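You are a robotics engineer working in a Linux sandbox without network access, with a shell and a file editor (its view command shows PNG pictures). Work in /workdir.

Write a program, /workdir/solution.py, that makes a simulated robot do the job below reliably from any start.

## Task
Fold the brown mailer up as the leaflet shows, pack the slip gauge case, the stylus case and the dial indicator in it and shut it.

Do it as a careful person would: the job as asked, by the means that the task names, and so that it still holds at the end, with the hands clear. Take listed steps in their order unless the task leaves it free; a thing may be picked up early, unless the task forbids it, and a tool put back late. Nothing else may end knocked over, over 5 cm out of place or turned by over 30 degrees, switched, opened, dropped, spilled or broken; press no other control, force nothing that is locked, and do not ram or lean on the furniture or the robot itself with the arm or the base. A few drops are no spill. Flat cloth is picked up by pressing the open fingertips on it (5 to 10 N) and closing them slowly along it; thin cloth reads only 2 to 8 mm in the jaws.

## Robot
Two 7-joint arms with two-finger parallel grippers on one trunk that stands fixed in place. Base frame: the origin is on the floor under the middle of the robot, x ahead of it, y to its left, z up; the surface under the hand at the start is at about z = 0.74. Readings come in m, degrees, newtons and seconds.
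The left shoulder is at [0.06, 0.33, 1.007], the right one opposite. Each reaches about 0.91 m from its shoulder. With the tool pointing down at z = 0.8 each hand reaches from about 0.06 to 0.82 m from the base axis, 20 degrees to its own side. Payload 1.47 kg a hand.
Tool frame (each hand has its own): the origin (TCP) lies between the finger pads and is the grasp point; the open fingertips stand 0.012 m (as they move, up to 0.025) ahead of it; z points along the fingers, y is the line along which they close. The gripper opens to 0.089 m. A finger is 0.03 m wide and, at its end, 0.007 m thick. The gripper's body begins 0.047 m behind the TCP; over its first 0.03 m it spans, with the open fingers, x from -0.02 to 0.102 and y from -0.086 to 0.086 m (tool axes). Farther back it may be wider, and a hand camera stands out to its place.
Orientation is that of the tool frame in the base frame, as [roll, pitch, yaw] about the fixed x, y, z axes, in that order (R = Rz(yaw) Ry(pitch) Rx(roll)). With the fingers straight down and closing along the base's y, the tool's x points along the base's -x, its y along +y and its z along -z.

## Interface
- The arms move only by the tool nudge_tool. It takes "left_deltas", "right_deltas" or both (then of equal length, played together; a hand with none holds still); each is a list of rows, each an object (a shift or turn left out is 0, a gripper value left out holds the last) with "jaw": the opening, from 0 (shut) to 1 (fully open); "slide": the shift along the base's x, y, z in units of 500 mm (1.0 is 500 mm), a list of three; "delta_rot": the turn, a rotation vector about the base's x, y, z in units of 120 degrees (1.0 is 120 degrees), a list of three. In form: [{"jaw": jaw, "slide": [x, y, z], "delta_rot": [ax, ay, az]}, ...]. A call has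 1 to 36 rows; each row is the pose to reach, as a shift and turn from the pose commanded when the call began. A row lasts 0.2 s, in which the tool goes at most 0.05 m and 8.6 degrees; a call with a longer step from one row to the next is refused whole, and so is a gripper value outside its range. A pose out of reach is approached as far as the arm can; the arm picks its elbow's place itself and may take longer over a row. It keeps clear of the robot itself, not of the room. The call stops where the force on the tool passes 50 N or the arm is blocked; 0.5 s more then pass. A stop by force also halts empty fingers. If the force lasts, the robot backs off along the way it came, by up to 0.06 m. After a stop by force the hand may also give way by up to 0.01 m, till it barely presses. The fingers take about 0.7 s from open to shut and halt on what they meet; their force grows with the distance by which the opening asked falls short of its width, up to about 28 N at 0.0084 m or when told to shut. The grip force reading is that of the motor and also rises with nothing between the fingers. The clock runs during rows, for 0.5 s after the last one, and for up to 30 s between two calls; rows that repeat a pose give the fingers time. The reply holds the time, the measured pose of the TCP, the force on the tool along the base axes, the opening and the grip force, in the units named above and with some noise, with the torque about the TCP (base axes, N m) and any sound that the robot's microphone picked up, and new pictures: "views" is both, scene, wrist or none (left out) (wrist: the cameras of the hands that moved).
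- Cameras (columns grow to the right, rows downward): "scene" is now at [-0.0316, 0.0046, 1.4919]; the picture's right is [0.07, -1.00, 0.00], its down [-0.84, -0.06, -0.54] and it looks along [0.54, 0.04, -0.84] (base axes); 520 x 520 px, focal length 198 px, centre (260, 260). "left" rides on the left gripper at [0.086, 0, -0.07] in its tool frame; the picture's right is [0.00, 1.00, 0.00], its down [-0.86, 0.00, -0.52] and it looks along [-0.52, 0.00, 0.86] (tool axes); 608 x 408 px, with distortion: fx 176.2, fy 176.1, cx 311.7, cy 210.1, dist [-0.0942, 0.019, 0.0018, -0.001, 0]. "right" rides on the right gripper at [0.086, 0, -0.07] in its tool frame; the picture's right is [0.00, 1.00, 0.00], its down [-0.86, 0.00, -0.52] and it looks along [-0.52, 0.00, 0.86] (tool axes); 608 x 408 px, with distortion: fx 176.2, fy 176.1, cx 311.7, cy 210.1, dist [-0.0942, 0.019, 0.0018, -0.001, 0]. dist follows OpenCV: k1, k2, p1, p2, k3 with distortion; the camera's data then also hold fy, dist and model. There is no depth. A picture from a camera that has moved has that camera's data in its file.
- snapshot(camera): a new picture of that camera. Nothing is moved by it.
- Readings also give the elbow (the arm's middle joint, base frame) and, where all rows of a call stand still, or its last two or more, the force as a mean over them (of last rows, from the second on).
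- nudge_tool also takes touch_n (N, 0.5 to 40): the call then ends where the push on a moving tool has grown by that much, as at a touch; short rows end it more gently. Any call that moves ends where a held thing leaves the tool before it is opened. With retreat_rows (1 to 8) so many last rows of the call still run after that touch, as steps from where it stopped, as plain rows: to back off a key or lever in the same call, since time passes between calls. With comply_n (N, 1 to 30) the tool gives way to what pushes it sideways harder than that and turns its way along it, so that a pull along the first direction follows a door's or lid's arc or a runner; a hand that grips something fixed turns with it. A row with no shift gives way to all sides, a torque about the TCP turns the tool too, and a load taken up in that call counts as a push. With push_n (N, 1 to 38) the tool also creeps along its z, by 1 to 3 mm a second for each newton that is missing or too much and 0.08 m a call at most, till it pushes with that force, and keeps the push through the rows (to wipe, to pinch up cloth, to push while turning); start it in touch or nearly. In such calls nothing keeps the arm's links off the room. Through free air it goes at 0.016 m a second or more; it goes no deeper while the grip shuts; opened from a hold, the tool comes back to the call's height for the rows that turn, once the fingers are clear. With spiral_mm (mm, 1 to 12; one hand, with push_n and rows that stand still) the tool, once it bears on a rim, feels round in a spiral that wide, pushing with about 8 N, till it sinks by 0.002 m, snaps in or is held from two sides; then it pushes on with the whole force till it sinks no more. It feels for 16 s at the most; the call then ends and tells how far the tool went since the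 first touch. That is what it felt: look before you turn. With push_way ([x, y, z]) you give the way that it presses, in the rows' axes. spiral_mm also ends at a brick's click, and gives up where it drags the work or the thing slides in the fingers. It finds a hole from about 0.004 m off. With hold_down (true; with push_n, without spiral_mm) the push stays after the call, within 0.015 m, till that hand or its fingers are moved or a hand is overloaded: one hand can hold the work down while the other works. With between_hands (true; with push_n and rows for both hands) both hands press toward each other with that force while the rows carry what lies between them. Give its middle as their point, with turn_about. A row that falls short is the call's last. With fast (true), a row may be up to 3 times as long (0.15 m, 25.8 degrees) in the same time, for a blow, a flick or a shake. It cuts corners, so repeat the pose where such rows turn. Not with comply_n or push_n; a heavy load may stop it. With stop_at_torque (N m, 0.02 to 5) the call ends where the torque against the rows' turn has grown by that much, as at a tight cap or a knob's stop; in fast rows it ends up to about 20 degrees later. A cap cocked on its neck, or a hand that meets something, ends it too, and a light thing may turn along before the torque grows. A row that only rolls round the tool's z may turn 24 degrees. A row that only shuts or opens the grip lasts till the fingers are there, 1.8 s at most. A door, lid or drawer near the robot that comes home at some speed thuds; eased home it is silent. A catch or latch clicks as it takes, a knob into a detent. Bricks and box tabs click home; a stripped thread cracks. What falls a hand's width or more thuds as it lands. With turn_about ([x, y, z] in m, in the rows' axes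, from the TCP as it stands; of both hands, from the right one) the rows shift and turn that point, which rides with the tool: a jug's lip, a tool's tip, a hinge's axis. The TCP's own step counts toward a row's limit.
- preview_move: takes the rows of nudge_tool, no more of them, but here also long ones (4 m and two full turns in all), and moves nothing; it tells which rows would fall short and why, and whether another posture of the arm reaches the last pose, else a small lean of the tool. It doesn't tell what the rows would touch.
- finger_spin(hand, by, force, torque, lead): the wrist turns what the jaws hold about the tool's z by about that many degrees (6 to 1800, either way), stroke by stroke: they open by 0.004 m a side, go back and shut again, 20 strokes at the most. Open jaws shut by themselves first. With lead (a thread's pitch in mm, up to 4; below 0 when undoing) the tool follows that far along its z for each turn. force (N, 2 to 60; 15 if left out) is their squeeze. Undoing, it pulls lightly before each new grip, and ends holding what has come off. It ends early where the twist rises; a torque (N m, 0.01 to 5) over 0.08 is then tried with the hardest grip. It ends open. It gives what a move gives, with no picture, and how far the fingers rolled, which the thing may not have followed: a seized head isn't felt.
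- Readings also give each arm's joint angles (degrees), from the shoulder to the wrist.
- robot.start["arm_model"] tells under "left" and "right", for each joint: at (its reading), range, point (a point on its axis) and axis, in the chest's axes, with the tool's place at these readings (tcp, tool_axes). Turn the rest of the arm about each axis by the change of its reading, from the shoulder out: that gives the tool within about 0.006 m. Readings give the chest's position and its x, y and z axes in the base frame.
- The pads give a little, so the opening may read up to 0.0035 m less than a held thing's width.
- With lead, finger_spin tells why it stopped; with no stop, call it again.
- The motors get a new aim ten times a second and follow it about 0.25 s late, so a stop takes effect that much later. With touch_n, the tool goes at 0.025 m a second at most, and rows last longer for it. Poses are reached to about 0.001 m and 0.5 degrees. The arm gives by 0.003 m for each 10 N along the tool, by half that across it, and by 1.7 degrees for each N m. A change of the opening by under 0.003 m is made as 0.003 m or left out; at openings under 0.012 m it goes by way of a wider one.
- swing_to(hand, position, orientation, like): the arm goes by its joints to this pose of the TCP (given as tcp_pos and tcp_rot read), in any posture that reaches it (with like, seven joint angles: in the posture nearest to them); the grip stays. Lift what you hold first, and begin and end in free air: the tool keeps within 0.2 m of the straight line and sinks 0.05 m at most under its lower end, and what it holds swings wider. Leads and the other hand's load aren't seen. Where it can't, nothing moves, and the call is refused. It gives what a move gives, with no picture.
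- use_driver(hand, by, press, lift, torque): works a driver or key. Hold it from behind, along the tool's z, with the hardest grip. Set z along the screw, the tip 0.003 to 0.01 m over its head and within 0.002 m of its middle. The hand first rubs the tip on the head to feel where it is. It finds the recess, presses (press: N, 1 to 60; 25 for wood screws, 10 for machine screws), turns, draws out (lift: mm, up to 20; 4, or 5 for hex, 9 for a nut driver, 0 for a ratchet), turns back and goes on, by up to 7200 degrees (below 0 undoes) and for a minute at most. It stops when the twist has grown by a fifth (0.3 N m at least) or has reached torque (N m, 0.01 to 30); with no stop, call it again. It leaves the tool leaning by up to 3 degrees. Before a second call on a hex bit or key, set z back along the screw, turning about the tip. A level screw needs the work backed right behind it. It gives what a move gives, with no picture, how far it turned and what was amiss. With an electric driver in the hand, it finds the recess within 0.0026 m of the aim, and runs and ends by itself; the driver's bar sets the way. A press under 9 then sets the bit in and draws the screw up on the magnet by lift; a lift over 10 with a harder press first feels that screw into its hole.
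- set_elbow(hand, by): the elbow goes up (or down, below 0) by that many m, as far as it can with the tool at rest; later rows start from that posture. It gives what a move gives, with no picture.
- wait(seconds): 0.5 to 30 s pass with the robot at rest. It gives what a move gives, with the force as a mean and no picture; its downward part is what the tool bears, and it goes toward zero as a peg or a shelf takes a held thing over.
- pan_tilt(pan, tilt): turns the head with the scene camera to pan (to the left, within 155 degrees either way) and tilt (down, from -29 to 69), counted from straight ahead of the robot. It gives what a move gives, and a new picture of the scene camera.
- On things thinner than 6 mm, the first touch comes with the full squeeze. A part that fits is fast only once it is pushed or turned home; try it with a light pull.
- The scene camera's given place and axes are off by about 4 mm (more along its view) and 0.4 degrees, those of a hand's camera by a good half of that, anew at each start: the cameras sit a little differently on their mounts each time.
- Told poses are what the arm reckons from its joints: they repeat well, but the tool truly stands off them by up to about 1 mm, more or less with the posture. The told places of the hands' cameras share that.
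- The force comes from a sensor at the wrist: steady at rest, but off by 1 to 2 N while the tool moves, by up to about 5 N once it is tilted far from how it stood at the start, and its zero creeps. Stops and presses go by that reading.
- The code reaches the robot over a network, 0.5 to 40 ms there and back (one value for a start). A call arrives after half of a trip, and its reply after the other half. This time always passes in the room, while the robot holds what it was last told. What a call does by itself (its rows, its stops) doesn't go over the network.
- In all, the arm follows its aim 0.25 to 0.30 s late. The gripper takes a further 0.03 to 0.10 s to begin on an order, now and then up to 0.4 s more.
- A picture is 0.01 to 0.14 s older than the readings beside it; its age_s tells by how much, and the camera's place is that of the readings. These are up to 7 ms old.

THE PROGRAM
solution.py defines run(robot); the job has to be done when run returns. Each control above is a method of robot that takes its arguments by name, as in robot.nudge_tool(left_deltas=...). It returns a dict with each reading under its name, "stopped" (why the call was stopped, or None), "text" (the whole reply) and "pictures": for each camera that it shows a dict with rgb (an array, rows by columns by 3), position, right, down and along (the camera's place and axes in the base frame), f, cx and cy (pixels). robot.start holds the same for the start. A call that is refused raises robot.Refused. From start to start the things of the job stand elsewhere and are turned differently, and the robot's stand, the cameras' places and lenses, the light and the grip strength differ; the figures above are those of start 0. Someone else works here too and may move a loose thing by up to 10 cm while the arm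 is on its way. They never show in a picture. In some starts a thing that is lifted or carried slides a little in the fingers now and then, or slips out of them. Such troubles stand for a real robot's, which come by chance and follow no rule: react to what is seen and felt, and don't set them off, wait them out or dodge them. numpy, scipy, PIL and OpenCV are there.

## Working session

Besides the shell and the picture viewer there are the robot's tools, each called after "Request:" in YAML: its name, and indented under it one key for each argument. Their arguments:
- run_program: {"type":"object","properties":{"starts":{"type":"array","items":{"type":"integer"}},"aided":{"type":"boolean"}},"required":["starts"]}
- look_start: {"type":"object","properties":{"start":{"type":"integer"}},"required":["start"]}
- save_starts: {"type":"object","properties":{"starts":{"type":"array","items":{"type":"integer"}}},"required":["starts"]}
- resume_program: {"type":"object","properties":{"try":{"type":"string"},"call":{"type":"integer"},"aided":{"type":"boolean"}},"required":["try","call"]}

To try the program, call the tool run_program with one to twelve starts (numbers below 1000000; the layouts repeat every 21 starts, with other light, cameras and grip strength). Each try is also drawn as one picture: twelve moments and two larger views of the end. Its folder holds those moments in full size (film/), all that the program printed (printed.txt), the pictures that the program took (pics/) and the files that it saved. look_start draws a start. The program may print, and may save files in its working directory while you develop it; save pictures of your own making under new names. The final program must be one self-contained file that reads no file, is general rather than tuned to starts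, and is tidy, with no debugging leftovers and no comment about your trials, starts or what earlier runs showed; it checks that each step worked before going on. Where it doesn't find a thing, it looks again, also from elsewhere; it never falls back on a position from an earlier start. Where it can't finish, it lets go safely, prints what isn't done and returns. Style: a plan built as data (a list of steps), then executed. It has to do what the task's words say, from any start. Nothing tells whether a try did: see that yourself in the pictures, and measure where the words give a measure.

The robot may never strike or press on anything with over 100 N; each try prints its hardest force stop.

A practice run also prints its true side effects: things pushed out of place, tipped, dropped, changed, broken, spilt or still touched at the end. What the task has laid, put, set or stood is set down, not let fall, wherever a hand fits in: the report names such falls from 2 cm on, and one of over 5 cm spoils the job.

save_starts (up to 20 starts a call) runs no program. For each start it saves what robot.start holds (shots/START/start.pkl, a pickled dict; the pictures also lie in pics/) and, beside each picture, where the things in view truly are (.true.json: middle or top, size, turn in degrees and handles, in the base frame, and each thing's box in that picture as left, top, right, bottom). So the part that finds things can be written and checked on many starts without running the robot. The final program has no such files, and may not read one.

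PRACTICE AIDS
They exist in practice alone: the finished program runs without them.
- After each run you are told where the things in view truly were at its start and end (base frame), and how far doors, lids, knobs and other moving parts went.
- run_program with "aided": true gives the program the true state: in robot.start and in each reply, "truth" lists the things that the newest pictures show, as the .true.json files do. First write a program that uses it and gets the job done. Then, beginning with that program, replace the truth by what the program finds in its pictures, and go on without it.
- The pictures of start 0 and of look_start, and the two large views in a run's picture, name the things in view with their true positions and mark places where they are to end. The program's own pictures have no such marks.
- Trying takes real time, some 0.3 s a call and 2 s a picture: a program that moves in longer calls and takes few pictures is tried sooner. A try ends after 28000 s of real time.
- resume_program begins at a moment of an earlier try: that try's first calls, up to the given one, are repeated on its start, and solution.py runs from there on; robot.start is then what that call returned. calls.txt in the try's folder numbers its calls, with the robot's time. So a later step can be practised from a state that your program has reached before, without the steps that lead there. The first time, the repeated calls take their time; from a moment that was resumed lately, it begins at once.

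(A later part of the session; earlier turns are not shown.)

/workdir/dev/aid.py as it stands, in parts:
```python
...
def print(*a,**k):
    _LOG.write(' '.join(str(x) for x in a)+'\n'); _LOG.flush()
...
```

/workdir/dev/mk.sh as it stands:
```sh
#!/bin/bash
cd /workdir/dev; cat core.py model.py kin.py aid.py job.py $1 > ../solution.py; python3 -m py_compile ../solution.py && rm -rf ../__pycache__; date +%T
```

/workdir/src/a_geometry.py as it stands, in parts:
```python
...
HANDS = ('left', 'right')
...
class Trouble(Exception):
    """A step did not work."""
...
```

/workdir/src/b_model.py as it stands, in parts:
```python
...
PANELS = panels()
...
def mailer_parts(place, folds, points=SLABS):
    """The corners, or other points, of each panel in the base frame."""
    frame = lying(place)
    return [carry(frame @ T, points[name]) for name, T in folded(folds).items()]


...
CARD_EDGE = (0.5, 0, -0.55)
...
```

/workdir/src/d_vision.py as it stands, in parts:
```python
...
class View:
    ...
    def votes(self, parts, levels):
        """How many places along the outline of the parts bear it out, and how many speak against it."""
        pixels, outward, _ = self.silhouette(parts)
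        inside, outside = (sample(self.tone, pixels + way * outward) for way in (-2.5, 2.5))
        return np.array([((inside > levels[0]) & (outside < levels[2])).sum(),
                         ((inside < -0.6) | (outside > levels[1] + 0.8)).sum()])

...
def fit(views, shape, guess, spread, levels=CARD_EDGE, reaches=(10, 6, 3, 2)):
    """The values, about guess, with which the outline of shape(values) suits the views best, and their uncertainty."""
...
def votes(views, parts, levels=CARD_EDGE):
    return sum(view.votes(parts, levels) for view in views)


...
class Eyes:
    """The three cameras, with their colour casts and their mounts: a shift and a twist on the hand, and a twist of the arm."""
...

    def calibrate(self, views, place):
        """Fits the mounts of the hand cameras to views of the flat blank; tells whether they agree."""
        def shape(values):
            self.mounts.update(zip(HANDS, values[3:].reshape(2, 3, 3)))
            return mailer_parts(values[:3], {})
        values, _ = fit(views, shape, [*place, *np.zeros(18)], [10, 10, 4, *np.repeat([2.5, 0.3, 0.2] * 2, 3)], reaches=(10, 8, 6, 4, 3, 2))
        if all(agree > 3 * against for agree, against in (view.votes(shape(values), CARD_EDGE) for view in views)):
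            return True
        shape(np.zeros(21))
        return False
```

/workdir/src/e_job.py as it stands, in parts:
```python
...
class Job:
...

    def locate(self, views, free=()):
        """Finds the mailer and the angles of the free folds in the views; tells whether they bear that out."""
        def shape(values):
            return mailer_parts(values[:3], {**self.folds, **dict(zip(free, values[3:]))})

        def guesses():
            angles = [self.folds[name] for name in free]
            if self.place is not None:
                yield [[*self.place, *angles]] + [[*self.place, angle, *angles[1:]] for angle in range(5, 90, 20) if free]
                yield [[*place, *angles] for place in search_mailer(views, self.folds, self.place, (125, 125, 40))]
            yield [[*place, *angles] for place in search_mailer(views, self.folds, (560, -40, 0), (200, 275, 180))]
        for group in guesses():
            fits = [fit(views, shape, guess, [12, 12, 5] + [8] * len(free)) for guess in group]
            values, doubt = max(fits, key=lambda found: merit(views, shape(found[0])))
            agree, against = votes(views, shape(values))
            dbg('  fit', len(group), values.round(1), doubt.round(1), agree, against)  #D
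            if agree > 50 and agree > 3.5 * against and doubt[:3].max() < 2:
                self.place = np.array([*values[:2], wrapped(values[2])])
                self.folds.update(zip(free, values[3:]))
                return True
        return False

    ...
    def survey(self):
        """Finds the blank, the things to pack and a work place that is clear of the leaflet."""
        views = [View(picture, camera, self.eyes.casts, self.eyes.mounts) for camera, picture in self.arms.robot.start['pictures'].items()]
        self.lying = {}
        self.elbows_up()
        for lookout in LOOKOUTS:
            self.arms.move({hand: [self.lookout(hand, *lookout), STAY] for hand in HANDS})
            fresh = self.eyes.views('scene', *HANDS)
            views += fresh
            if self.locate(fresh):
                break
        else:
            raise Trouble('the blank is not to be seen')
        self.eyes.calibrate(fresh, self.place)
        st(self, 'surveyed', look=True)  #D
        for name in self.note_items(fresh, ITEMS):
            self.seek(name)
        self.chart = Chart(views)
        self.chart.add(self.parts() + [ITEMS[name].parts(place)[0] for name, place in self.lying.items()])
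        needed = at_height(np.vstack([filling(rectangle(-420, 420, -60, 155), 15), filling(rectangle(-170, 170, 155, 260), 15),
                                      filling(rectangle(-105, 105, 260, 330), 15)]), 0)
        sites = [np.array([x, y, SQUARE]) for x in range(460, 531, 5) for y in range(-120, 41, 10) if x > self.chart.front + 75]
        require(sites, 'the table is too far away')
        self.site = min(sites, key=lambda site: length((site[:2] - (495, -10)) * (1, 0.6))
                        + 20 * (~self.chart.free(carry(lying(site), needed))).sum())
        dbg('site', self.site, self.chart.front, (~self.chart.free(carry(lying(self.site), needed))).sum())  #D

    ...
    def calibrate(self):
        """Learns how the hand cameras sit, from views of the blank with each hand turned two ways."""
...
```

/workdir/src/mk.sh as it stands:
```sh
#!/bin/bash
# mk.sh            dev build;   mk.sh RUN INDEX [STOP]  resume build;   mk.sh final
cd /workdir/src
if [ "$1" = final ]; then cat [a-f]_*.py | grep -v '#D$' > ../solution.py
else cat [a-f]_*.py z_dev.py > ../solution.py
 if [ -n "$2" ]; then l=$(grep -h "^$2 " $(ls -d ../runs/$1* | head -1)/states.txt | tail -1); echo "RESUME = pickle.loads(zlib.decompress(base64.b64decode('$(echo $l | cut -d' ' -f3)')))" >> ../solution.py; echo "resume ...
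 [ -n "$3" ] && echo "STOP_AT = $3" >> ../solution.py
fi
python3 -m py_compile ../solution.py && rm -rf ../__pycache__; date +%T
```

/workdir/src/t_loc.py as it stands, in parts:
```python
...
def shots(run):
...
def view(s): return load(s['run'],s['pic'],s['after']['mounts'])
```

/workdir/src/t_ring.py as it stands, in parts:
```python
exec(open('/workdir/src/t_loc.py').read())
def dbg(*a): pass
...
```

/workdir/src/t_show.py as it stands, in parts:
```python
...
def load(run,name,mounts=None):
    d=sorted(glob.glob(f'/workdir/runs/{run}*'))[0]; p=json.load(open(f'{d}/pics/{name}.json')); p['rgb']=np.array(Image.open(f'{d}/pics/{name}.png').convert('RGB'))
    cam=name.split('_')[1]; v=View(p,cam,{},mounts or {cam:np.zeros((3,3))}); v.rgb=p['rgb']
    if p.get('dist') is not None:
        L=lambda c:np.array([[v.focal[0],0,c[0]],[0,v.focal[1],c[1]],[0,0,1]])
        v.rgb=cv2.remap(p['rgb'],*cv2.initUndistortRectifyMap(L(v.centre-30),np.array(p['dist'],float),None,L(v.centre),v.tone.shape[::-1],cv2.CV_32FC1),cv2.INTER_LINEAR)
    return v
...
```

View /tmp/o.png

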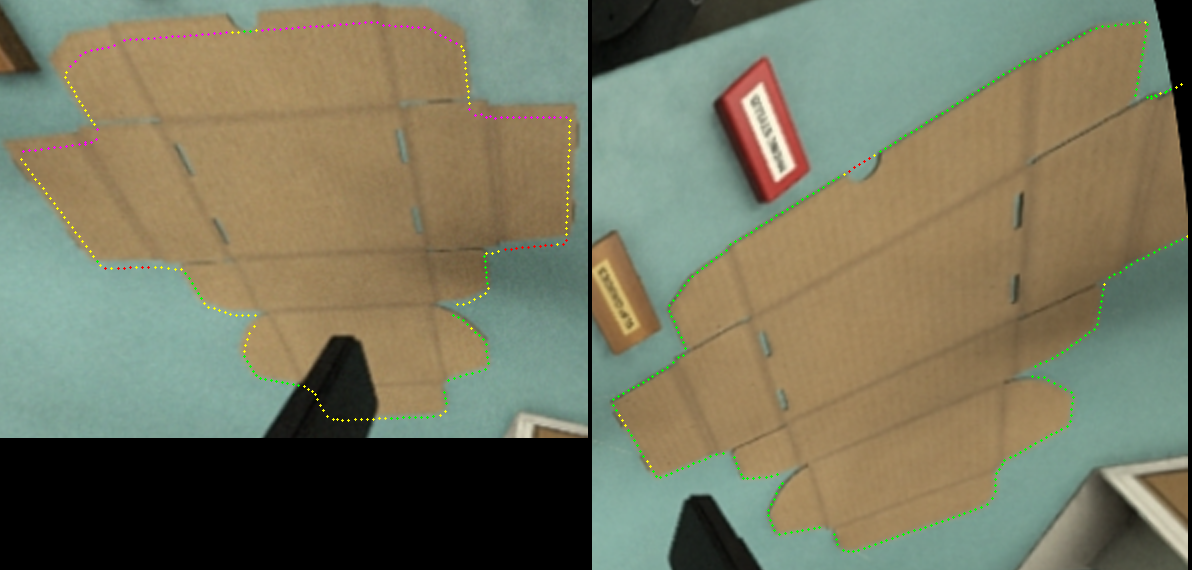

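```bash
cd /workdir/src && python3 - <<'E'
s=open('d_vision.py').read()
old=s[s.index("    def calibrate(self, views, place):"):]
new='''    def calibrate(self, views, place):
        """Fits the mounts of the cameras to their views of the flat blank; tells whether these then agree."""
        before, cameras = dict(self.mounts), sorted({view.camera for view in views})

        def shape(values):
            self.mounts.update(zip(cameras, values[3:].reshape(-1, 3, 3)))
            return mailer_parts(values[:3], {})
        guess = [*place, *np.ravel([before[camera] for camera in cameras])]
        spread = [10, 10, 4, *np.repeat([(2.5, 0.3, 0.2) if camera in HANDS else (4, 0.4, 0.1) for camera in cameras], 3)]
        parts = shape(fit(views, shape, guess, spread, reaches=(10, 8, 6, 4, 3, 2))[0])
        if all(agree > 3 * against for agree, against in (view.votes(parts, CARD_EDGE) for view in views if view.camera in HANDS)):
            return True
        self.mounts.update(before)
        return False
'''
s=s.replace(old,new); open('d_vision.py','w').write(s)
s=open('e_job.py').read()
s=s.replace("def locate(self, views, free=()):","def locate(self, views, free=(), odds=3.5):").replace("agree > 3.5 * against and","agree > odds * against and")
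s=s.replace("""            if self.locate(fresh):
                break
        else:
            raise Trouble('the blank is not to be seen')
        self.eyes.calibrate(fresh, self.place)
""","""            if self.locate(fresh, odds=0.7) and self.eyes.calibrate(fresh, self.place):
                break
        else:
            raise Trouble('the blank is not to be seen')
""")
open('e_job.py','w').write(s)
E
cat > /tmp/t2.py <<'E'
exec(open('/workdir/src/t_loc.py').read())
exec(open('/workdir/src/c_arms.py').read()); exec(open('/workdir/src/e_job.py').read())
from multiprocessing import Pool
dbg=lambda *a:None
def one(run):
    try: S=shots(run)
    except Exception as e: return None
    if not S or S[0]['step']!=0: return None
    j=Job.__new__(Job); j.eyes=Eyes(None); j.place=None; j.folds={n:0 for n in PANELS}
    L=lambda ss:[load(run,s['pic'],j.eyes.mounts) for s in ss]
    vs=L(S[:3]); ok=j.locate(vs,odds=0.7); v0=votes(vs,j.parts()) if ok else None
    ok2=ok and j.eyes.calibrate(vs,j.place)
    nxt=[s for s in S if s['step']==1][:2]; out=f"{run} old0={not np.any(S[0]['after']['mounts']['left'])} {ok} {ok2} {v0}"
    if ok2 and nxt:
        vs=L(nxt); ok3=j.locate(vs); tp=next(s['place'] for s in nxt+S if s['place'] is not None)
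        out+=f" next {ok3} {votes(vs,j.parts())} err {(j.place-tp).round(1)}"
    c=[s for s in S if s['step']==2]
    if len(c)==4 and ok2:
        vs=L(c); j.place=None; j.locate(vs[:2]); p=j.place.copy(); ok4=j.eyes.calibrate(vs,j.place); j.locate(vs[:2]); tp=next(s['place'] for s in c if s['place'] is not None)
        dm=max(np.abs(j.eyes.mounts[h][0]-c[0]['after']['mounts'][h][0]).max() for h in HANDS)
        out+=f" cal {ok4} {min(v.votes(j.parts(),CARD_EDGE)[0]/max(1,v.votes(j.parts(),CARD_EDGE)[1]) for v in vs):.0f} err {(j.place-tp).round(1)} dm {dm:.1f}"
    return out
runs=[os.path.basename(d) for d in sorted(glob.glob('/workdir/runs/05[157]_*')+glob.glob('/workdir/runs/04[67]_*'))]
with Pool(os.cpu_count()) as p:
    for o in p.imap(one,runs):
        if o: print(o.replace('True','T'),flush=True)
E
nproc; OMP_NUM_THREADS=1 timeout 560 python3 /tmp/t2.py
```

```text
2
046_start13 old0=False T T [397  20] next T [262  57] err [3.9 0.3 0.1]
046_start21 old0=False T T [469   8] next T [383   5] err [-1.2 -0.4  0.3] cal T 21 err [-0.8 -0.1  0.3] dm 2.2
046_start22 old0=False T T [393  12] next T [333   9] err [-1.2 -0.2 -0.1] cal T 21 err [ 0.2  0.4 -0.5] dm 3.5
046_start27 old0=False T T [468   5] next T [301  12] err [-0.8 -2.7  0. ] cal T 23 err [ 0.7 -0.9 -0.5] dm 3.2
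046_start31 old0=False T T [445   4] next T [277   9] err [-2.2 -1.2 -0.6] cal T 20 err [ 0.2 -0.5  0.1] dm 4.5
046_start34 old0=False T T [361  32] next T [274  34] err [ 0.3  0.3 -0.7] cal T 21 err [ 0.4 -0.4 -0.5] dm 5.0
046_start38 old0=False T T [307   9] next False [2 3] err [ 4.7  1.6 -0.2]
046_start46 old0=False T T [380   6] next False [259 156] err [-1.8 -1.1  0.6] cal T 27 err [ 0.3 -0.5 -0.1] dm 4.7
047_start11 old0=False T T [415   3] next T [274  14] err [-0.2 -4.4 -0.2] cal T 19 err [ 0.9 -0.4  0.5] dm 0.1
047_start12 old0=False T T [421   0] next False [ 82 136] err [-1.  -2.3  0.1] cal T 19 err [ 1.  -0.5  0.2] dm 0.1
047_start13 old0=False T T [379  17] next T [262  57] err [ 3.5 -0.2  0.2]
047_start14 old0=False T T [299   3] next T [219  16] err [-1.2  1.6  0.1] cal T 15 err [ 0.  -0.3 -0.1] dm 0.2
047_start2 old0=False T T [448   3] next T [320  47] err [ 1.1 -1.6 -0.2] cal T 20 err [ 1.2 -0.7  0.2] dm 0.1
047_start21 old0=False T T [477   8] next T [376   5] err [-1.2 -0.5  0.3] cal T 21 err [-0.2  0.4  0.1] dm 0.2
047_start3 old0=False T T [497   3] next T [401  19] err [ 0.1 -2.9 -0.2] cal T 21 err [ 1.2 -1.1 -0.5] dm 0.1
047_start34 old0=False T T [356  31] next T [275  32] err [ 0.7  0.8 -0.7] cal T 22 err [ 0.6 -0.3  0.2] dm 0.2
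047_start5 old0=False T T [355   5] next T [372  11] err [-1.3  0.2  0.4]
047_start7 old0=False T T [534   5] next T [259   9] err [ 0.4 -0.   0. ] cal T 21 err [-0.   0.3 -0.3] dm 0.3
047_start8 old0=False T T [552   5] next T [353  12] err [-1.2  1.2 -0.3] cal T 21 err [-0.6  0.6  0.1] dm 0.1
047_start9 old0=False T T [494   7] next T [261   6] err [-1.  -0.1 -0.2] cal T 23 err [ 1.4 -0.8  0.2] dm 0.1
051_start12 old0=False T T [424   0] next T [449   0] err [-0.8 -1.   0.1] cal T 21 err [ 1.3 -0.1 -0.4] dm 0.1
051_start13 old0=False T T [368  18] next T [475  16] err [ 3.5  0.3 -0.2] cal T 23 err [0.6 0.3 0.2] dm 0.1
051_start14 old0=False T T [296   4] next T [455   9] err [-1.9 -1.  -0.2] cal T 17 err [ 0.2 -0.7  0.2] dm 0.2
051_start15 old0=False T T [455   3] next T [419   7] err [ 0.1 -1.2 -0.4] cal T 21 err [0.5 0.7 0.5] dm 0.2
051_start16 old0=False T T [467  13] next T [542  11] err [-1.3 -1.6  0.3] cal T 22 err [ 0.4 -0.2 -0.3] dm 0.1
051_start19 old0=False T T [325  47] next T [506  12] err [ 0.9 -0.4 -0.4] cal T 22 err [ 0.7 -0.9 -0.3] dm 0.3
051_start2 old0=False T T [442   6] next T [430  11] err [ 0.6 -0.5 -0.1] cal T 18 err [ 1.2 -0.   0.2] dm 0.1
051_start34 old0=False T T [358  32] next T [447  44] err [-0.6 -0.8 -0.2] cal T 22 err [ 1.3 -0.8 -0.7] dm 0.1
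051_start5 old0=False T T [368   5] next T [539  10] err [-2.   0.5  0.3]
051_start9 old0=False T T [499   8] next T [536  23] err [-0.5 -0.2 -0.3] cal T 23 err [ 1.3 -1.2  0.3] dm 0.1
055_start25 old0=False T T [474   0] next T [440   8] err [-1.2  0.8  0.6] cal T 23 err [ 0.1  0.7 -0.1] dm 0.1
055_start26 old0=False T T [348  11] next T [495   9] err [-1.   0.7 -0. ] cal T 20 err [ 0.7 -0.6  0.1] dm 0.2
055_start30 old0=False T T [464  10] next T [547  16] err [ 0.2 -2.5 -0.2] cal T 24 err [ 0.5 -1.1  0.4] dm 0.1
055_start35 old0=False T T [244   0] next T [429   4] err [ 1.  -1.9 -0.5]
055_start36 old0=False T T [440   4] next T [422   6] err [ 2.1  0.6 -0.5] cal T 22 err [ 1.5 -0.2 -0.4] dm 0.3
055_start40 old0=False T T [430   5] next T [546  12] err [-1.2 -0.7 -0.2] cal T 25 err [-0.9 -0.4 -0.2] dm 0.2
055_start42 old0=False T T [489   7] next T [524  11] err [-1.3 -2.   0. ] cal T 22 err [ 1.5 -1.5  0.2] dm 0.1
055_start43 old0=False T T [347   8] next T [424  29] err [-0.2 -1.4  0.1] cal T 23 err [ 0.8 -1.2  0.2] dm 0.4
055_start48 old0=False T T [369  21] next T [484  33] err [-1.4 -0.2  0.3] cal T 23 err [0.5 0.3 0.4] dm 0.2
055_start52 old0=False T T [453   5] next T [528  18] err [ 0.9  0.2 -0.1] cal T 23 err [ 0.8 -0.1 -0.2] dm 0.2
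055_start55 old0=False T T [432  13] next T [454  32] err [ 1.   0.8 -0.2] cal T 21 err [0.9 0.9 0.3] dm 0.2
055_start59 old0=False T T [421   5] next T [463  33] err [-1.7 -0.2 -0.1] cal T 14 err [ 0.3  0.9 -0.4] dm 0.1
057_start105 old0=False T T [438   7] next T [472  16] err [ 0.8 -2.2  0.2] cal T 28 err [ 1.5 -0.6 -0.4] dm 0.2
057_start106 old0=False T T [401   6] next T [495  22] err [ 0.7 -1.3  0.2] cal T 13 err [0.4 0.6 0.6] dm 0.1
057_start107 old0=False T T [388   4] next T [466   8] err [-1.4 -0.5  0.1] cal T 19 err [-0.6 -0.5  0.2] dm 0.2
057_start108 old0=False T T [403  18] next T [453   7] err [ 0.4  0.  -0.2] cal T 23 err [-0.2  1.3  0.4] dm 0.3
057_start109 old0=False T T [390  20] next T [454  10] err [0.3 1.9 0.5] cal T 23 err [ 0.5  0.3 -0.1] dm 0.3
057_start110 old0=T T T [313  46] next T [444   8] err [-3.7  2.1  0.2]
057_start111 old0=False T T [301  28] next T [515  25] err [-1.  -1.5  0.3] cal T 23 err [ 0.9 -1.3  0.4] dm 0.2
057_start112 old0=False T T [507  11] next T [567  10] err [ 0.1  1.8 -0.6] cal T 21 err [ 0.   0.1 -0.7] dm 0.2
057_start113 old0=False T T [477  66] next T [500  10] err [-0.7  0.2 -0.2] cal T 22 err [ 0.9 -1.3 -0.4] dm 0.1
057_start114 old0=False T T [545   7] next T [538  13] err [-1.5 -1.5 -0.4] cal T 25 err [ 0.4 -0.  -0.4] dm 0.1
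057_start115 old0=False T T [382   9] next T [514  23] err [ 0.9  1.9 -0.2] cal T 23 err [ 0.4 -0.9  0. ] dm 0.2
057_start116 old0=False T T [384   0] next T [402   4] err [ 0.1 -2.5 -0.5] cal T 20 err [ 0.6  0.1 -0.5] dm 0.2
```

```bash
cd /workdir && timeout 100 python3 dev/sum.py 057_start115 7 | grep "^7" | cut -c1-170 | head -50
```

```text
7   fit 6 [496.8 -11.4 -90.5  75.2] [0.3 0.6 0.1 0.5] 564 29
7 looked t283 P(496.8,-11.4,-90.5) front wall~67 back wall~75 lid~3 B(-0.5,0.2,1.0;1)  
7 pinched t288 L(-147,-61,181)F(-0,0,-1)w89q[-2,-7,29,130,4,57,-142] R(62,-70,38)F(-0,0,0)w3q[-8,15,48,135,-47,38,-12] B(-0,0,2;1) fw=76 
7 brought t289 L(-146,-58,181)F(-0,0,-1)w89q[-2,-7,29,130,4,57,-142] R(62,-70,38)F(-0,0,-0)w3q[-8,15,49,136,-47,38,-12] B(0,1,2;0) fw=76 
7   fit 6 [497.2 -11.  -89.8  73.4] [0.8 1.  0.4 0.8] 216 5
7 looked t290 P(497.2,-11.0,-89.8) front wall~76 back wall~73 lid~3 B(-2.0,-1.2,2.0;-0) bw=74 fw=76 
7 astride t293 L(-95,1,28)F(-0,0,-0)w30q[4,18,26,133,-49,21,-108] R(63,-71,37)F(0,0,0)w3q[-8,15,48,136,-47,38,-12] B(-0,1,2;-0)  
7    fine [-95.    0.7  28. ] [-0.1  0.1 -0.5] 29.6 [75.8, 73.4] [-0.   0.8  2. ]
7    fine [-95.    0.7  28.2] [-0.3  0.2 -0.7] 2.8 [75.8, 73.3] [-0.  -0.2  2. ]
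7    fine [-93.8   2.1  16. ] [-1.9 -2.2 10.6] 3.2 [87.6, 83.0] [-0.   0.8  1. ]
7    fine [-93.6   2.7  15.1] [-2.1 -2.2 10.5] 3.2 [88.6, 83.9] [-0.   0.8  1. ]
7    fine [-93.6   2.7  13.7] [-2.4 -2.2 10.2] 3.2 [89.9, 85.1] [-0.   0.8  1. ]
7    fine [-94.7   1.   13.7] [-0.9 -0.4  2.1] 3.2 [89.9, 85.2] [-0.  -1.2  2. ]
7   fit 6 [497.  -10.1 -90.   83.9] [0.4 0.7 0.2 0.6] 299 31
7 looked t307 P(497.0,-10.1,-90.0) front wall~88 back wall~84 lid~3 B(0.9,-1.0,2.0;0) bw=85 fw=90 
7 FAILED Traceback (most recent call last):
7   File "solution.py", line 1531, in perform
7     step.method(job, *step.arguments)
7     ~~~~~~~~~~~^^^^^^^^^^^^^^^^^^^^^^
7   File "solution.py", line 1142, in square_up
7     require(self.folds['back wall'] > 84, 'the walls do not come upright')
7     ~~~~~~~^^^^^^^^^^^^^^^^^^^^^^^^^^^^^^^^^^^^^^^^^^^^^^^^^^^^^^^^^^^^^^^
7   File "solution.py", line 28, in require
7     raise Trouble(complaint)
7 <run_path>.Trouble: the walls do not come upright
7 
7 failed t307 L(-94,1,14)F(-1,0,3)w3q[5,20,23,132,-53,20,-104] R(146,-59,181)F(-0,0,-0)w89q[-5,-9,29,132,5,56,-145] B(1,-1,2;0) 
7 SWING left elbow up [  13.  -20.   -2.  108.   -1.   91. -154.] [  13.7  -20.2   -2.7  108.7   -0.9   91.3 -154.1] 314.6 None
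7 SWING right elbow up [  13.  -20.   -2.  109.   -1.   91. -154.] [  13.8  -20.2   -2.7  108.7   -1.    91.3 -153.7] 317.5 None
7   fit 6 [496.5 -11.5 -90.   78.3] [0.3 0.5 0.1 0.5] 569 38
7 looked t320 P(496.5,-11.5,-90.0) front wall~67 back wall~78 lid~3 B(-0.5,-0.5,1.0;0) 
7 pinched t325 L(-146,-59,180)F(-0,0,-1)w89q[20,-6,7,130,1,57,-138] R(62,-70,37)F(0,1,0)w3q[18,11,21,137,-37,32,-19] B(1,2,2;0) fw=76 
7 brought t325 L(-144,-58,180)F(-0,0,-1)w89q[20,-6,7,130,1,57,-138] R(62,-70,37)F(1,0,0)w3q[18,11,21,137,-37,32,-18] B(0,1,2;0) fw=76 
7   fit 6 [497.1 -11.7 -90.   75.4] [0.8 1.  0.4 0.8] 215 1
7 looked t326 P(497.1,-11.7,-90.0) front wall~76 back wall~75 lid~3 B(-1.7,-1.1,2.0;0) bw=76 fw=76 
7 astride t330 L(-95,1,25)F(-0,0,-1)w30q[23,17,6,134,-38,18,-116] R(62,-69,37)F(0,0,0)w3q[17,11,22,136,-34,33,-22] B(0,1,2;0) 
7    fine [-94.6   1.3  25.2] [-0.3  0.4 -0.7] 29.6 [77.3, 74.5] [0.3 0.9 2. ]
7    fine [-94.6   1.3  25.5] [-0.5  0.3 -0.4] 2.8 [77.3, 74.5] [0.3 0.9 2. ]
7    fine [-92.5   2.8  15.4] [-1.1 -2.1 10. ] 3.2 [86.7, 82.7] [1.3 1.9 1. ]
7    fine [-92.9   2.9  14.4] [-0.9 -2.2  9.7] 3.2 [87.7, 83.6] [1.3 1.9 1. ]
7    fine [-93.    2.9  12. ] [-0.7 -1.8  8.6] 3.2 [90.2, 86.1] [1.3 1.9 1. ]
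7    fine [-94.1   2.1  11.8] [0.1 1.3 2.1] 2.8 [90.2, 86.1] [0.3 0.9 2. ]
7   fit 6 [498.7 -11.5 -90.1  84.7] [0.4 0.7 0.2 0.6] 302 28
7 looked t343 P(498.7,-11.5,-90.1) front wall~88 back wall~85 lid~3 B(0.5,-0.7,2.0;0) bw=86 fw=90 
```

```bash
cd /workdir/src && ./mk.sh && mkdir -p /tmp/b058 && cp [a-f]_*.py /tmp/b058/
```

```text
17:30:48
```

Request:
run_program:
  starts: [110,117,118,119,120,121,122,123,124,131,139,140]
  aided: true

```text
start 110: the program ran to its end; ended at 592 s after 333 calls; force stops 0; side effects: none; picture: runs/058_start110/film.png
truly, at the start (base frame, m): brown mailer middle [0.533, 0.061, 0.741], turned -72.0 degrees; slip gauge case middle [0.455, -0.161, 0.749], turned -162.0 degrees; brown mailer inside top [0.537, 0.062, 0.743], turned -72.0 degrees; stylus case middle [0.38, -0.051, 0.748], turned -154.0 degrees; dial indicator middle [0.654, 0.423, 0.748], turned 61.0 degrees; brown mailer left inner wall middle [0.47, 0.253, 0.741], turned to 0.0 degrees (shut 90.0, open 0.0); brown mailer left wall top middle [0.481, 0.22, 0.741], turned to 0.0 degrees (shut 90.0, open 0.0); brown mailer left front ear middle [0.407, 0.149, 0.741], turned to -0.0 degrees (shut 90.0, open 0.0); brown mailer left outer wall middle [0.492, 0.186, 0.741], turned to 0.0 degrees (shut 90.0, open 0.0); brown mailer right front ear middle [0.483, -0.084, 0.741], turned to -0.0 degrees (shut 90.0, open 0.0); brown mailer front wall middle [0.444, 0.032, 0.741], turned to 0.0 degrees (shut 90.0, open 0.0); brown mailer left back ear middle [0.583, 0.206, 0.741], turned to 0.0 degrees (shut 90.0, open 0.0); brown mailer right outer wall middle [0.574, -0.063, 0.741], turned to 0.0 degrees (shut 90.0, open 0.0); brown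 mailer right wall top middle [0.585, -0.097, 0.741], turned to 0.0 degrees (shut 90.0, open 0.0); brown mailer right inner wall middle [0.596, -0.131, 0.741], turned to 0.0 degrees (shut 90.0, open 0.0); brown mailer back wall middle [0.623, 0.09, 0.741], turned to -0.0 degrees (shut 90.0, open 0.0)
truly, at the end (base frame, m): brown mailer left wall top middle [0.497, 0.087, 0.806], turned to 91.9 degrees (shut 90.0, open 0.0); brown mailer right wall top middle [0.498, -0.104, 0.806], turned to 92.3 degrees (shut 90.0, open 0.0); brown mailer left lid wing middle [0.498, 0.079, 0.78], turned to 89.1 degrees (shut 90.0, open 0.0); brown mailer right lid wing middle [0.498, -0.096, 0.78], turned to 88.7 degrees (shut 90.0, open 0.0); brown mailer left outer wall middle [0.497, 0.09, 0.774], turned to 89.6 degrees (shut 90.0, open 0.0); brown mailer right outer wall middle [0.498, -0.107, 0.774], turned to 89.6 degrees (shut 90.0, open 0.0); brown mailer left inner wall middle [0.497, 0.083, 0.774], turned to 87.5 degrees (shut 90.0, open 0.0); brown mailer right inner wall middle [0.498, -0.1, 0.774], turned to 87.4 degrees (shut 90.0, open 0.0); brown mailer lid middle [0.498, -0.009, 0.804], turned to 91.0 degrees (shut 90.0, open 0.0); brown mailer front wall middle [0.436, -0.009, 0.774], turned to 89.2 degrees (shut 90.0, open 0.0); brown mailer tuck flap middle [0.439, -0.009, 0.773], turned to 88.6 degrees (shut 90.0, open 0.0); brown mailer back wall middle [0.558, -0.008, 0.774], turned to 91.2 degrees (shut 90.0, open 0.0)
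truly, parts that move: brown mailer left inner wall turns from 90 (shut) to 0 (open) degrees: 0 at the start, 0 to 109.3 on the way, 87.5 at the end; brown mailer left wall top turns from 90 (shut) to 0 (open) degrees: 0 at the start, -0.6 to 98.6 on the way, 91.9 at the end; brown mailer left front ear turns from 90 (shut) to 0 (open) degrees: -0 at the start, -0.8 to 172 on the way, 89.5 at the end; brown mailer left outer wall turns from 90 (shut) to 0 (open) degrees: 0 at the start, -0.2 to 90.4 on the way, 89.6 at the end; brown mailer right front ear turns from 90 (shut) to 0 (open) degrees: -0 at the start, -0.8 to 172 on the way, 89.5 at the end; brown mailer front wall turns from 90 (shut) to 0 (open) degrees: 0 at the start, 0 to 134.7 on the way, 89.2 at the end; brown mailer left back ear turns from 90 (shut) to 0 (open) degrees: 0 at the start, -6.2 to 172 on the way, 89.6 at the end; brown mailer right outer wall turns from 90 (shut) to 0 (open) degrees: 0 at the start, -0.1 to 90.4 on the way, 89.6 at the end
Could not make room and slide the blank to the work place: the slip gauge case slipped out of the fingers.
The mailer is folded, packed and shut.

start 117: the program ran to its end; ended at 621 s after 342 calls; force stops 0; side effects: none; picture: runs/058_start117/film.png
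truly, at the start (base frame, m): brown mailer middle [0.588, 0.067, 0.741], turned 100.0 degrees; slip gauge case middle [0.624, -0.297, 0.749], turned 166.0 degrees; brown mailer inside top [0.584, 0.066, 0.743], turned 100.0 degrees; stylus case middle [0.482, -0.221, 0.748], turned 147.0 degrees; dial indicator middle [0.559, 0.422, 0.748], turned 73.0 degrees; brown mailer left lid wing middle [0.423, -0.075, 0.741], turned to 0.0 degrees (shut 90.0, open 0.0); brown mailer left back ear middle [0.518, -0.07, 0.741], turned to 0.0 degrees (shut 90.0, open 0.0); brown mailer right back ear middle [0.476, 0.171, 0.741], turned to 0.0 degrees (shut 90.0, open 0.0); brown mailer right lid wing middle [0.384, 0.144, 0.741], turned to 0.0 degrees (shut 90.0, open 0.0); brown mailer back wall middle [0.496, 0.05, 0.741], turned to -0.0 degrees (shut 90.0, open 0.0); brown mailer lid middle [0.405, 0.034, 0.741], turned to -0.0 degrees (shut 90.0, open 0.0); brown mailer right outer wall middle [0.565, 0.196, 0.741], turned to 0.0 degrees (shut 90.0, open 0.0); brown mailer left wall top middle [0.617, -0.098, 0.741], turned to 0.0 degrees (shut 90.0, open 0.0); brown mailer right wall top middle [0.559, 0.231, 0.741], turned to 0.0 degrees (shut 90.0, open 0.0); brown mailer left inner wall middle [0.624, -0.132, 0.741], turned to 0.0 degrees (shut 90.0, open 0.0); brown mailer left outer wall middle [0.611, -0.062, 0.741], turned to 0.0 degrees (shut 90.0, open 0.0)
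truly, at the end (base frame, m): brown mailer left wall top middle [0.496, 0.086, 0.806], turned to 90.6 degrees (shut 90.0, open 0.0); brown mailer right wall top middle [0.495, -0.104, 0.806], turned to 91.2 degrees (shut 90.0, open 0.0); brown mailer left lid wing middle [0.496, 0.078, 0.78], turned to 89.1 degrees (shut 90.0, open 0.0); brown mailer right lid wing middle [0.495, -0.096, 0.78], turned to 89.1 degrees (shut 90.0, open 0.0); brown mailer left outer wall middle [0.496, 0.09, 0.774], turned to 89.6 degrees (shut 90.0, open 0.0); brown mailer right outer wall middle [0.494, -0.107, 0.774], turned to 89.6 degrees (shut 90.0, open 0.0); brown mailer left inner wall middle [0.496, 0.082, 0.774], turned to 88.8 degrees (shut 90.0, open 0.0); brown mailer right inner wall middle [0.495, -0.1, 0.774], turned to 88.1 degrees (shut 90.0, open 0.0); brown mailer lid middle [0.496, -0.009, 0.804], turned to 91.0 degrees (shut 90.0, open 0.0); brown mailer front wall middle [0.433, -0.008, 0.774], turned to 89.2 degrees (shut 90.0, open 0.0); brown mailer tuck flap middle [0.436, -0.009, 0.773], turned to 88.6 degrees (shut 90.0, open 0.0); brown mailer back wall middle [0.556, -0.009, 0.774], turned to 91.2 degrees (shut 90.0, open 0.0)
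truly, parts that move: brown mailer left lid wing turns from 90 (shut) to 0 (open) degrees: 0 at the start, -5 to 90.8 on the way, 89.1 at the end; brown mailer left back ear turns from 90 (shut) to 0 (open) degrees: 0 at the start, -6.4 to 172 on the way, 89.6 at the end; brown mailer right back ear turns from 90 (shut) to 0 (open) degrees: 0 at the start, -6.4 to 172 on the way, 89.6 at the end; brown mailer right lid wing turns from 90 (shut) to 0 (open) degrees: 0 at the start, -4 to 90.3 on the way, 89.1 at the end; brown mailer back wall turns from 90 (shut) to 0 (open) degrees: -0 at the start, -0 to 91.2 on the way, 91.2 at the end; brown mailer lid turns from 90 (shut) to 0 (open) degrees: -0 at the start, -3 to 91 on the way, 91 at the end; brown mailer right outer wall turns from 90 (shut) to 0 (open) degrees: 0 at the start, 0 to 90.5 on the way, 89.6 at the end; brown mailer left wall top turns from 90 (shut) to 0 (open) degrees: 0 at the start, -0.7 to 98.3 on the way, 90.6 at the end
The mailer is folded, packed and shut.

start 118: the program ran to its end; ended at 576 s after 321 calls; force stops 0; side effects: none; picture: runs/058_start118/film.png
truly, at the start (base frame, m): brown mailer middle [0.443, -0.08, 0.741], turned -112.0 degrees; slip gauge case middle [0.448, -0.427, 0.749], turned 70.0 degrees; brown mailer inside top [0.447, -0.081, 0.743], turned -112.0 degrees; stylus case middle [0.651, -0.335, 0.748], turned 172.0 degrees; dial indicator middle [0.432, 0.229, 0.748], turned -171.0 degrees; brown mailer left outer wall middle [0.493, 0.042, 0.741], turned to 0.0 degrees (shut 90.0, open 0.0); brown mailer left wall top middle [0.506, 0.075, 0.741], turned to 0.0 degrees (shut 90.0, open 0.0); brown mailer left front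 ear middle [0.404, 0.069, 0.741], turned to -0.0 degrees (shut 90.0, open 0.0); brown mailer left inner wall middle [0.52, 0.107, 0.741], turned to 0.0 degrees (shut 90.0, open 0.0); brown mailer left back ear middle [0.576, -0.001, 0.741], turned to 0.0 degrees (shut 90.0, open 0.0); brown mailer front wall middle [0.357, -0.044, 0.741], turned to 0.0 degrees (shut 90.0, open 0.0); brown mailer back wall middle [0.531, -0.115, 0.741], turned to -0.0 degrees (shut 90.0, open 0.0); brown mailer right inner wall middle [0.367, -0.267, 0.741], turned to 0.0 degrees (shut 90.0, open 0.0); brown mailer right wall top middle [0.38, -0.234, 0.741], turned to 0.0 degrees (shut 90.0, open 0.0); brown mailer right outer wall middle [0.394, -0.201, 0.741], turned to 0.0 degrees (shut 90.0, open 0.0); brown mailer left lid wing middle [0.659, -0.047, 0.741], turned to 0.0 degrees (shut 90.0, open 0.0)
truly, at the end (base frame, m): brown mailer right wall top middle [0.471, -0.152, 0.806], turned to 91.6 degrees (shut 90.0, open 0.0); brown mailer left wall top middle [0.473, 0.038, 0.806], turned to 93.2 degrees (shut 90.0, open 0.0); brown mailer right lid wing middle [0.471, -0.145, 0.78], turned to 89.1 degrees (shut 90.0, open 0.0); brown mailer left lid wing middle [0.473, 0.03, 0.78], turned to 89.1 degrees (shut 90.0, open 0.0); brown mailer right outer wall middle [0.471, -0.156, 0.774], turned to 89.6 degrees (shut 90.0, open 0.0); brown mailer left outer wall middle [0.473, 0.041, 0.774], turned to 89.6 degrees (shut 90.0, open 0.0); brown mailer right inner wall middle [0.471, -0.149, 0.774], turned to 87.8 degrees (shut 90.0, open 0.0); brown mailer left inner wall middle [0.473, 0.034, 0.774], turned to 86.1 degrees (shut 90.0, open 0.0); brown mailer lid middle [0.472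, -0.057, 0.804], turned to 91.0 degrees (shut 90.0, open 0.0); brown mailer front wall middle [0.41, -0.056, 0.774], turned to 89.2 degrees (shut 90.0, open 0.0); brown mailer tuck flap middle [0.413, -0.057, 0.773], turned to 88.6 degrees (shut 90.0, open 0.0); brown mailer back wall middle [0.533, -0.058, 0.774], turned to 91.2 degrees (shut 90.0, open 0.0); leaflet middle [0.756, 0.319, 0.873], turned -100.0 degrees
truly, parts that move: brown mailer left outer wall turns from 90 (shut) to 0 (open) degrees: 0 at the start, 0 to 90.4 on the way, 89.6 at the end; brown mailer left wall top turns from 90 (shut) to 0 (open) degrees: 0 at the start, -0.7 to 98.3 on the way, 93.2 at the end; brown mailer left front ear turns from 90 (shut) to 0 (open) degrees: -0 at the start, -0 to 172 on the way, 89.5 at the end; brown mailer left inner wall turns from 90 (shut) to 0 (open) degrees: 0 at the start, 0 to 101.1 on the way, 86.1 at the end; brown mailer left back ear turns from 90 (shut) to 0 (open) degrees: 0 at the start, -5.8 to 172 on the way, 89.6 at the end; brown mailer front wall turns from 90 (shut) to 0 (open) degrees: 0 at the start, 0 to 132.5 on the way, 89.2 at the end; brown mailer back wall turns from 90 (shut) to 0 (open) degrees: -0 at the start, -0.1 to 91.2 on the way, 91.2 at the end; brown mailer right inner wall turns from 90 (shut) to 0 (open) degrees: 0 at the start, 0 to 103.2 on the way, 87.8 at the end
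The mailer is folded, packed and shut.

start 119: the program ran to its end; ended at 647 s after 378 calls; force stops 0; side effects: none; picture: runs/058_start119/film.png
truly, at the start (base frame, m): brown mailer middle [0.484, 0.007, 0.741], turned -98.0 degrees; slip gauge case middle [0.777, -0.346, 0.749], turned -138.0 degrees; brown mailer inside top [0.488, 0.007, 0.743], turned -98.0 degrees; stylus case middle [0.447, -0.288, 0.748], turned -54.0 degrees; dial indicator middle [0.523, 0.336, 0.748], turned -25.0 degrees; brown mailer left front ear middle [0.41, 0.141, 0.741], turned to -0.0 degrees (shut 90.0, open 0.0); brown mailer left wall top middle [0.508, 0.172, 0.741], turned to 0.0 degrees (shut 90.0, open 0.0); brown mailer left outer wall middle [0.503, 0.137, 0.741], turned to 0.0 degrees (shut 90.0, open 0.0); brown mailer left inner wall middle [0.513, 0.207, 0.741], turned to 0.0 degrees (shut 90.0, open 0.0); brown mailer front wall middle [0.391, 0.02, 0.741], turned to 0.0 degrees (shut 90.0, open 0.0); brown mailer right inner wall middle [0.455, -0.193, 0.741], turned to 0.0 degrees (shut 90.0, open 0.0); brown mailer left back ear middle [0.593, 0.115, 0.741], turned to 0.0 degrees (shut 90.0, open 0.0); brown mailer right wall top middle [0.46, -0.158, 0.741], turned to 0.0 degrees (shut 90.0, open 0.0); brown mailer right outer wall middle [0.465, -0.123, 0.741], turned to 0.0 degrees (shut 90.0, open 0.0); brown mailer right front ear middle [0.375, -0.101, 0.741], turned to -0.0 degrees (shut 90.0, open 0.0); brown mailer back wall middle [0.577, -0.006, 0.741], turned to -0.0 degrees (shut 90.0, open 0.0)
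truly, at the end (base frame, m): brown mailer left wall top middle [0.5, 0.086, 0.806], turned to 92.7 degrees (shut 90.0, open 0.0); brown mailer right wall top middle [0.497, -0.104, 0.806], turned to 90.8 degrees (shut 90.0, open 0.0); brown mailer left lid wing middle [0.5, 0.078, 0.78], turned to 89.1 degrees (shut 90.0, open 0.0); brown mailer right lid wing middle [0.498, -0.097, 0.78], turned to 88.5 degrees (shut 90.0, open 0.0); brown mailer left outer wall middle [0.5, 0.09, 0.774], turned to 89.6 degrees (shut 90.0, open 0.0); brown mailer right outer wall middle [0.497, -0.107, 0.774], turned to 89.6 degrees (shut 90.0, open 0.0); brown mailer left inner wall middle [0.5, 0.082, 0.774], turned to 86.7 degrees (shut 90.0, open 0.0); brown mailer right inner wall middle [0.497, -0.101, 0.774], turned to 89.1 degrees (shut 90.0, open 0.0); brown mailer lid middle [0.499, -0.009, 0.804], turned to 91.0 degrees (shut 90.0, open 0.0); brown mailer front wall middle [0.437, -0.008, 0.774], turned to 89.2 degrees (shut 90.0, open 0.0); brown mailer tuck flap middle [0.44, -0.008, 0.773], turned to 88.6 degrees (shut 90.0, open 0.0); brown mailer back wall middle [0.559, -0.01, 0.774], turned to 91.2 degrees (shut 90.0, open 0.0)
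truly, parts that move: brown mailer left front ear turns from 90 (shut) to 0 (open) degrees: -0 at the start, -1.4 to 172 on the way, 89.5 at the end; brown mailer left wall top turns from 90 (shut) to 0 (open) degrees: 0 at the start, -0.7 to 99 on the way, 92.7 at the end; brown mailer left outer wall turns from 90 (shut) to 0 (open) degrees: 0 at the start, -0.3 to 90.4 on the way, 89.6 at the end; brown mailer left inner wall turns from 90 (shut) to 0 (open) degrees: 0 at the start, 0 to 105.8 on the way, 86.7 at the end; brown mailer front wall turns from 90 (shut) to 0 (open) degrees: 0 at the start, 0 to 135.3 on the way, 89.2 at the end; brown mailer right inner wall turns from 90 (shut) to 0 (open) degrees: 0 at the start, 0 to 106 on the way, 89.1 at the end; brown mailer left back ear turns from 90 (shut) to 0 (open) degrees: 0 at the start, -6.5 to 172 on the way, 89.6 at the end; brown mailer right wall top turns from 90 (shut) to 0 (open) degrees: 0 at the start, 0 to 98.3 on the way, 90.8 at the end
Could not fold the front wall up: the front wall does not stay up.
Could not pack the slip gauge case: the slip gauge case slipped out of the fingers.
The mailer is folded, packed and shut.

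start 120: the program ran to its end; ended at 676 s after 362 calls; force stops 0; side effects: none; picture: runs/058_start120/film.png
truly, at the start (base frame, m): brown mailer middle [0.513, -0.209, 0.741], turned -37.0 degrees; slip gauge case middle [0.39, -0.479, 0.749], turned 18.0 degrees; brown mailer inside top [0.516, -0.206, 0.743], turned -37.0 degrees; stylus case middle [0.513, -0.457, 0.748], turned -119.0 degrees; dial indicator middle [0.588, 0.229, 0.748], turned 53.0 degrees; brown mailer left lid wing middle [0.539, 0.007, 0.741], turned to 0.0 degrees (shut 90.0, open 0.0); brown mailer left back ear middle [0.472, -0.061, 0.741], turned to 0.0 degrees (shut 90.0, open 0.0); brown mailer lid middle [0.627, -0.061, 0.741], turned to -0.0 degrees (shut 90.0, open 0.0); brown mailer tuck flap middle [0.681, 0.009, 0.741], turned to -0.0 degrees (shut 90.0, open 0.0); brown mailer back wall middle [0.571, -0.135, 0.741], turned to -0.0 degrees (shut 90.0, open 0.0); brown mailer left outer wall middle [0.409, -0.13, 0.741], turned to 0.0 degrees (shut 90.0, open 0.0); brown mailer left wall top middle [0.381, -0.108, 0.741], turned to 0.0 degrees (shut 90.0, open 0.0); brown mailer left inner wall middle [0.353, -0.087, 0.741], turned to 0.0 degrees (shut 90.0, open 0.0); brown mailer right lid wing middle [0.715, -0.128, 0.741], turned to 0.0 degrees (shut 90.0, open 0.0); brown mailer right back ear middle [0.667, -0.21, 0.741], turned to 0.0 degrees (shut 90.0, open 0.0); brown mailer right front ear middle [0.554, -0.358, 0.741], turned to -0.0 degrees (shut 90.0, open 0.0)
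truly, at the end (base frame, m): brown mailer left wall top middle [0.482, 0.075, 0.806], turned to 90.9 degrees (shut 90.0, open 0.0); brown mailer right wall top middle [0.486, -0.115, 0.806], turned to 92.0 degrees (shut 90.0, open 0.0); brown mailer right lid wing middle [0.486, -0.108, 0.78], turned to 88.2 degrees (shut 90.0, open 0.0); brown mailer left lid wing middle [0.483, 0.067, 0.78], turned to 89.1 degrees (shut 90.0, open 0.0); brown mailer left outer wall middle [0.482, 0.079, 0.774], turned to 89.6 degrees (shut 90.0, open 0.0); brown mailer right outer wall middle [0.486, -0.118, 0.774], turned to 89.6 degrees (shut 90.0, open 0.0); brown mailer left inner wall middle [0.482, 0.071, 0.774], turned to 88.5 degrees (shut 90.0, open 0.0); brown mailer right inner wall middle [0.486, -0.112, 0.774], turned to 88.2 degrees (shut 90.0, open 0.0); brown mailer lid middle [0.484, -0.02, 0.804], turned to 91.0 degrees (shut 90.0, open 0.0); brown mailer front wall middle [0.422, -0.021, 0.774], turned to 89.2 degrees (shut 90.0, open 0.0); brown mailer tuck flap middle [0.425, -0.021, 0.773], turned to 88.6 degrees (shut 90.0, open 0.0); brown mailer back wall middle [0.545, -0.019, 0.774], turned to 91.2 degrees (shut 90.0, open 0.0)
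truly, parts that move: brown mailer left lid wing turns from 90 (shut) to 0 (open) degrees: 0 at the start, -4.7 to 90.5 on the way, 89.1 at the end; brown mailer left back ear turns from 90 (shut) to 0 (open) degrees: 0 at the start, -6 to 172 on the way, 89.5 at the end; brown mailer lid turns from 90 (shut) to 0 (open) degrees: -0 at the start, -2.4 to 91 on the way, 91 at the end; brown mailer tuck flap turns from 90 (shut) to 0 (open) degrees: -0 at the start, -0.5 to 119.7 on the way, 88.6 at the end; brown mailer back wall turns from 90 (shut) to 0 (open) degrees: -0 at the start, -0.1 to 91.2 on the way, 91.2 at the end; brown mailer left outer wall turns from 90 (shut) to 0 (open) degrees: 0 at the start, -0.1 to 90.4 on the way, 89.6 at the end; brown mailer left wall top turns from 90 (shut) to 0 (open) degrees: 0 at the start, -0.7 to 98.2 on the way, 90.9 at the end; brown mailer left inner wall turns from 90 (shut) to 0 (open) degrees: 0 at the start, 0 to 109.5 on the way, 88.5 at the end
Could not pack the slip gauge case: the slip gauge case slipped out of the fingers.
The mailer is folded, packed and shut.

start 121: the program ran to its end; ended at 578 s after 319 calls; force stops 0; side effects: none; picture: runs/058_start121/film.png
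truly, at the start (base frame, m): brown mailer middle [0.472, -0.034, 0.741], turned -62.0 degrees; slip gauge case middle [0.474, -0.425, 0.749], turned -122.0 degrees; brown mailer inside top [0.475, -0.032, 0.743], turned -62.0 degrees; stylus case middle [0.718, -0.181, 0.748], turned -82.0 degrees; dial indicator middle [0.566, 0.279, 0.748], turned -180.0 degrees; brown mailer left back ear middle [0.496, 0.118, 0.741], turned to 0.0 degrees (shut 90.0, open 0.0); brown mailer left outer wall middle [0.41, 0.082, 0.741], turned to 0.0 degrees (shut 90.0, open 0.0); brown mailer back wall middle [0.555, 0.011, 0.741], turned to -0.0 degrees (shut 90.0, open 0.0); brown mailer left lid wing middle [0.585, 0.153, 0.741], turned to 0.0 degrees (shut 90.0, open 0.0); brown mailer left wall top middle [0.393, 0.113, 0.741], turned to 0.0 degrees (shut 90.0, open 0.0); brown mailer left inner wall middle [0.377, 0.144, 0.741], turned to 0.0 degrees (shut 90.0, open 0.0); brown mailer lid middle [0.636, 0.054, 0.741], turned to -0.0 degrees (shut 90.0, open 0.0); brown mailer left front ear middle [0.332, 0.03, 0.741], turned to -0.0 degrees (shut 90.0, open 0.0); brown mailer right front ear middle [0.448, -0.186, 0.741], turned to -0.0 degrees (shut 90.0, open 0.0); brown mailer front wall middle [0.389, -0.078, 0.741], turned to 0.0 degrees (shut 90.0, open 0.0); brown mailer right back ear middle [0.611, -0.098, 0.741], turned to 0.0 degrees (shut 90.0, open 0.0)
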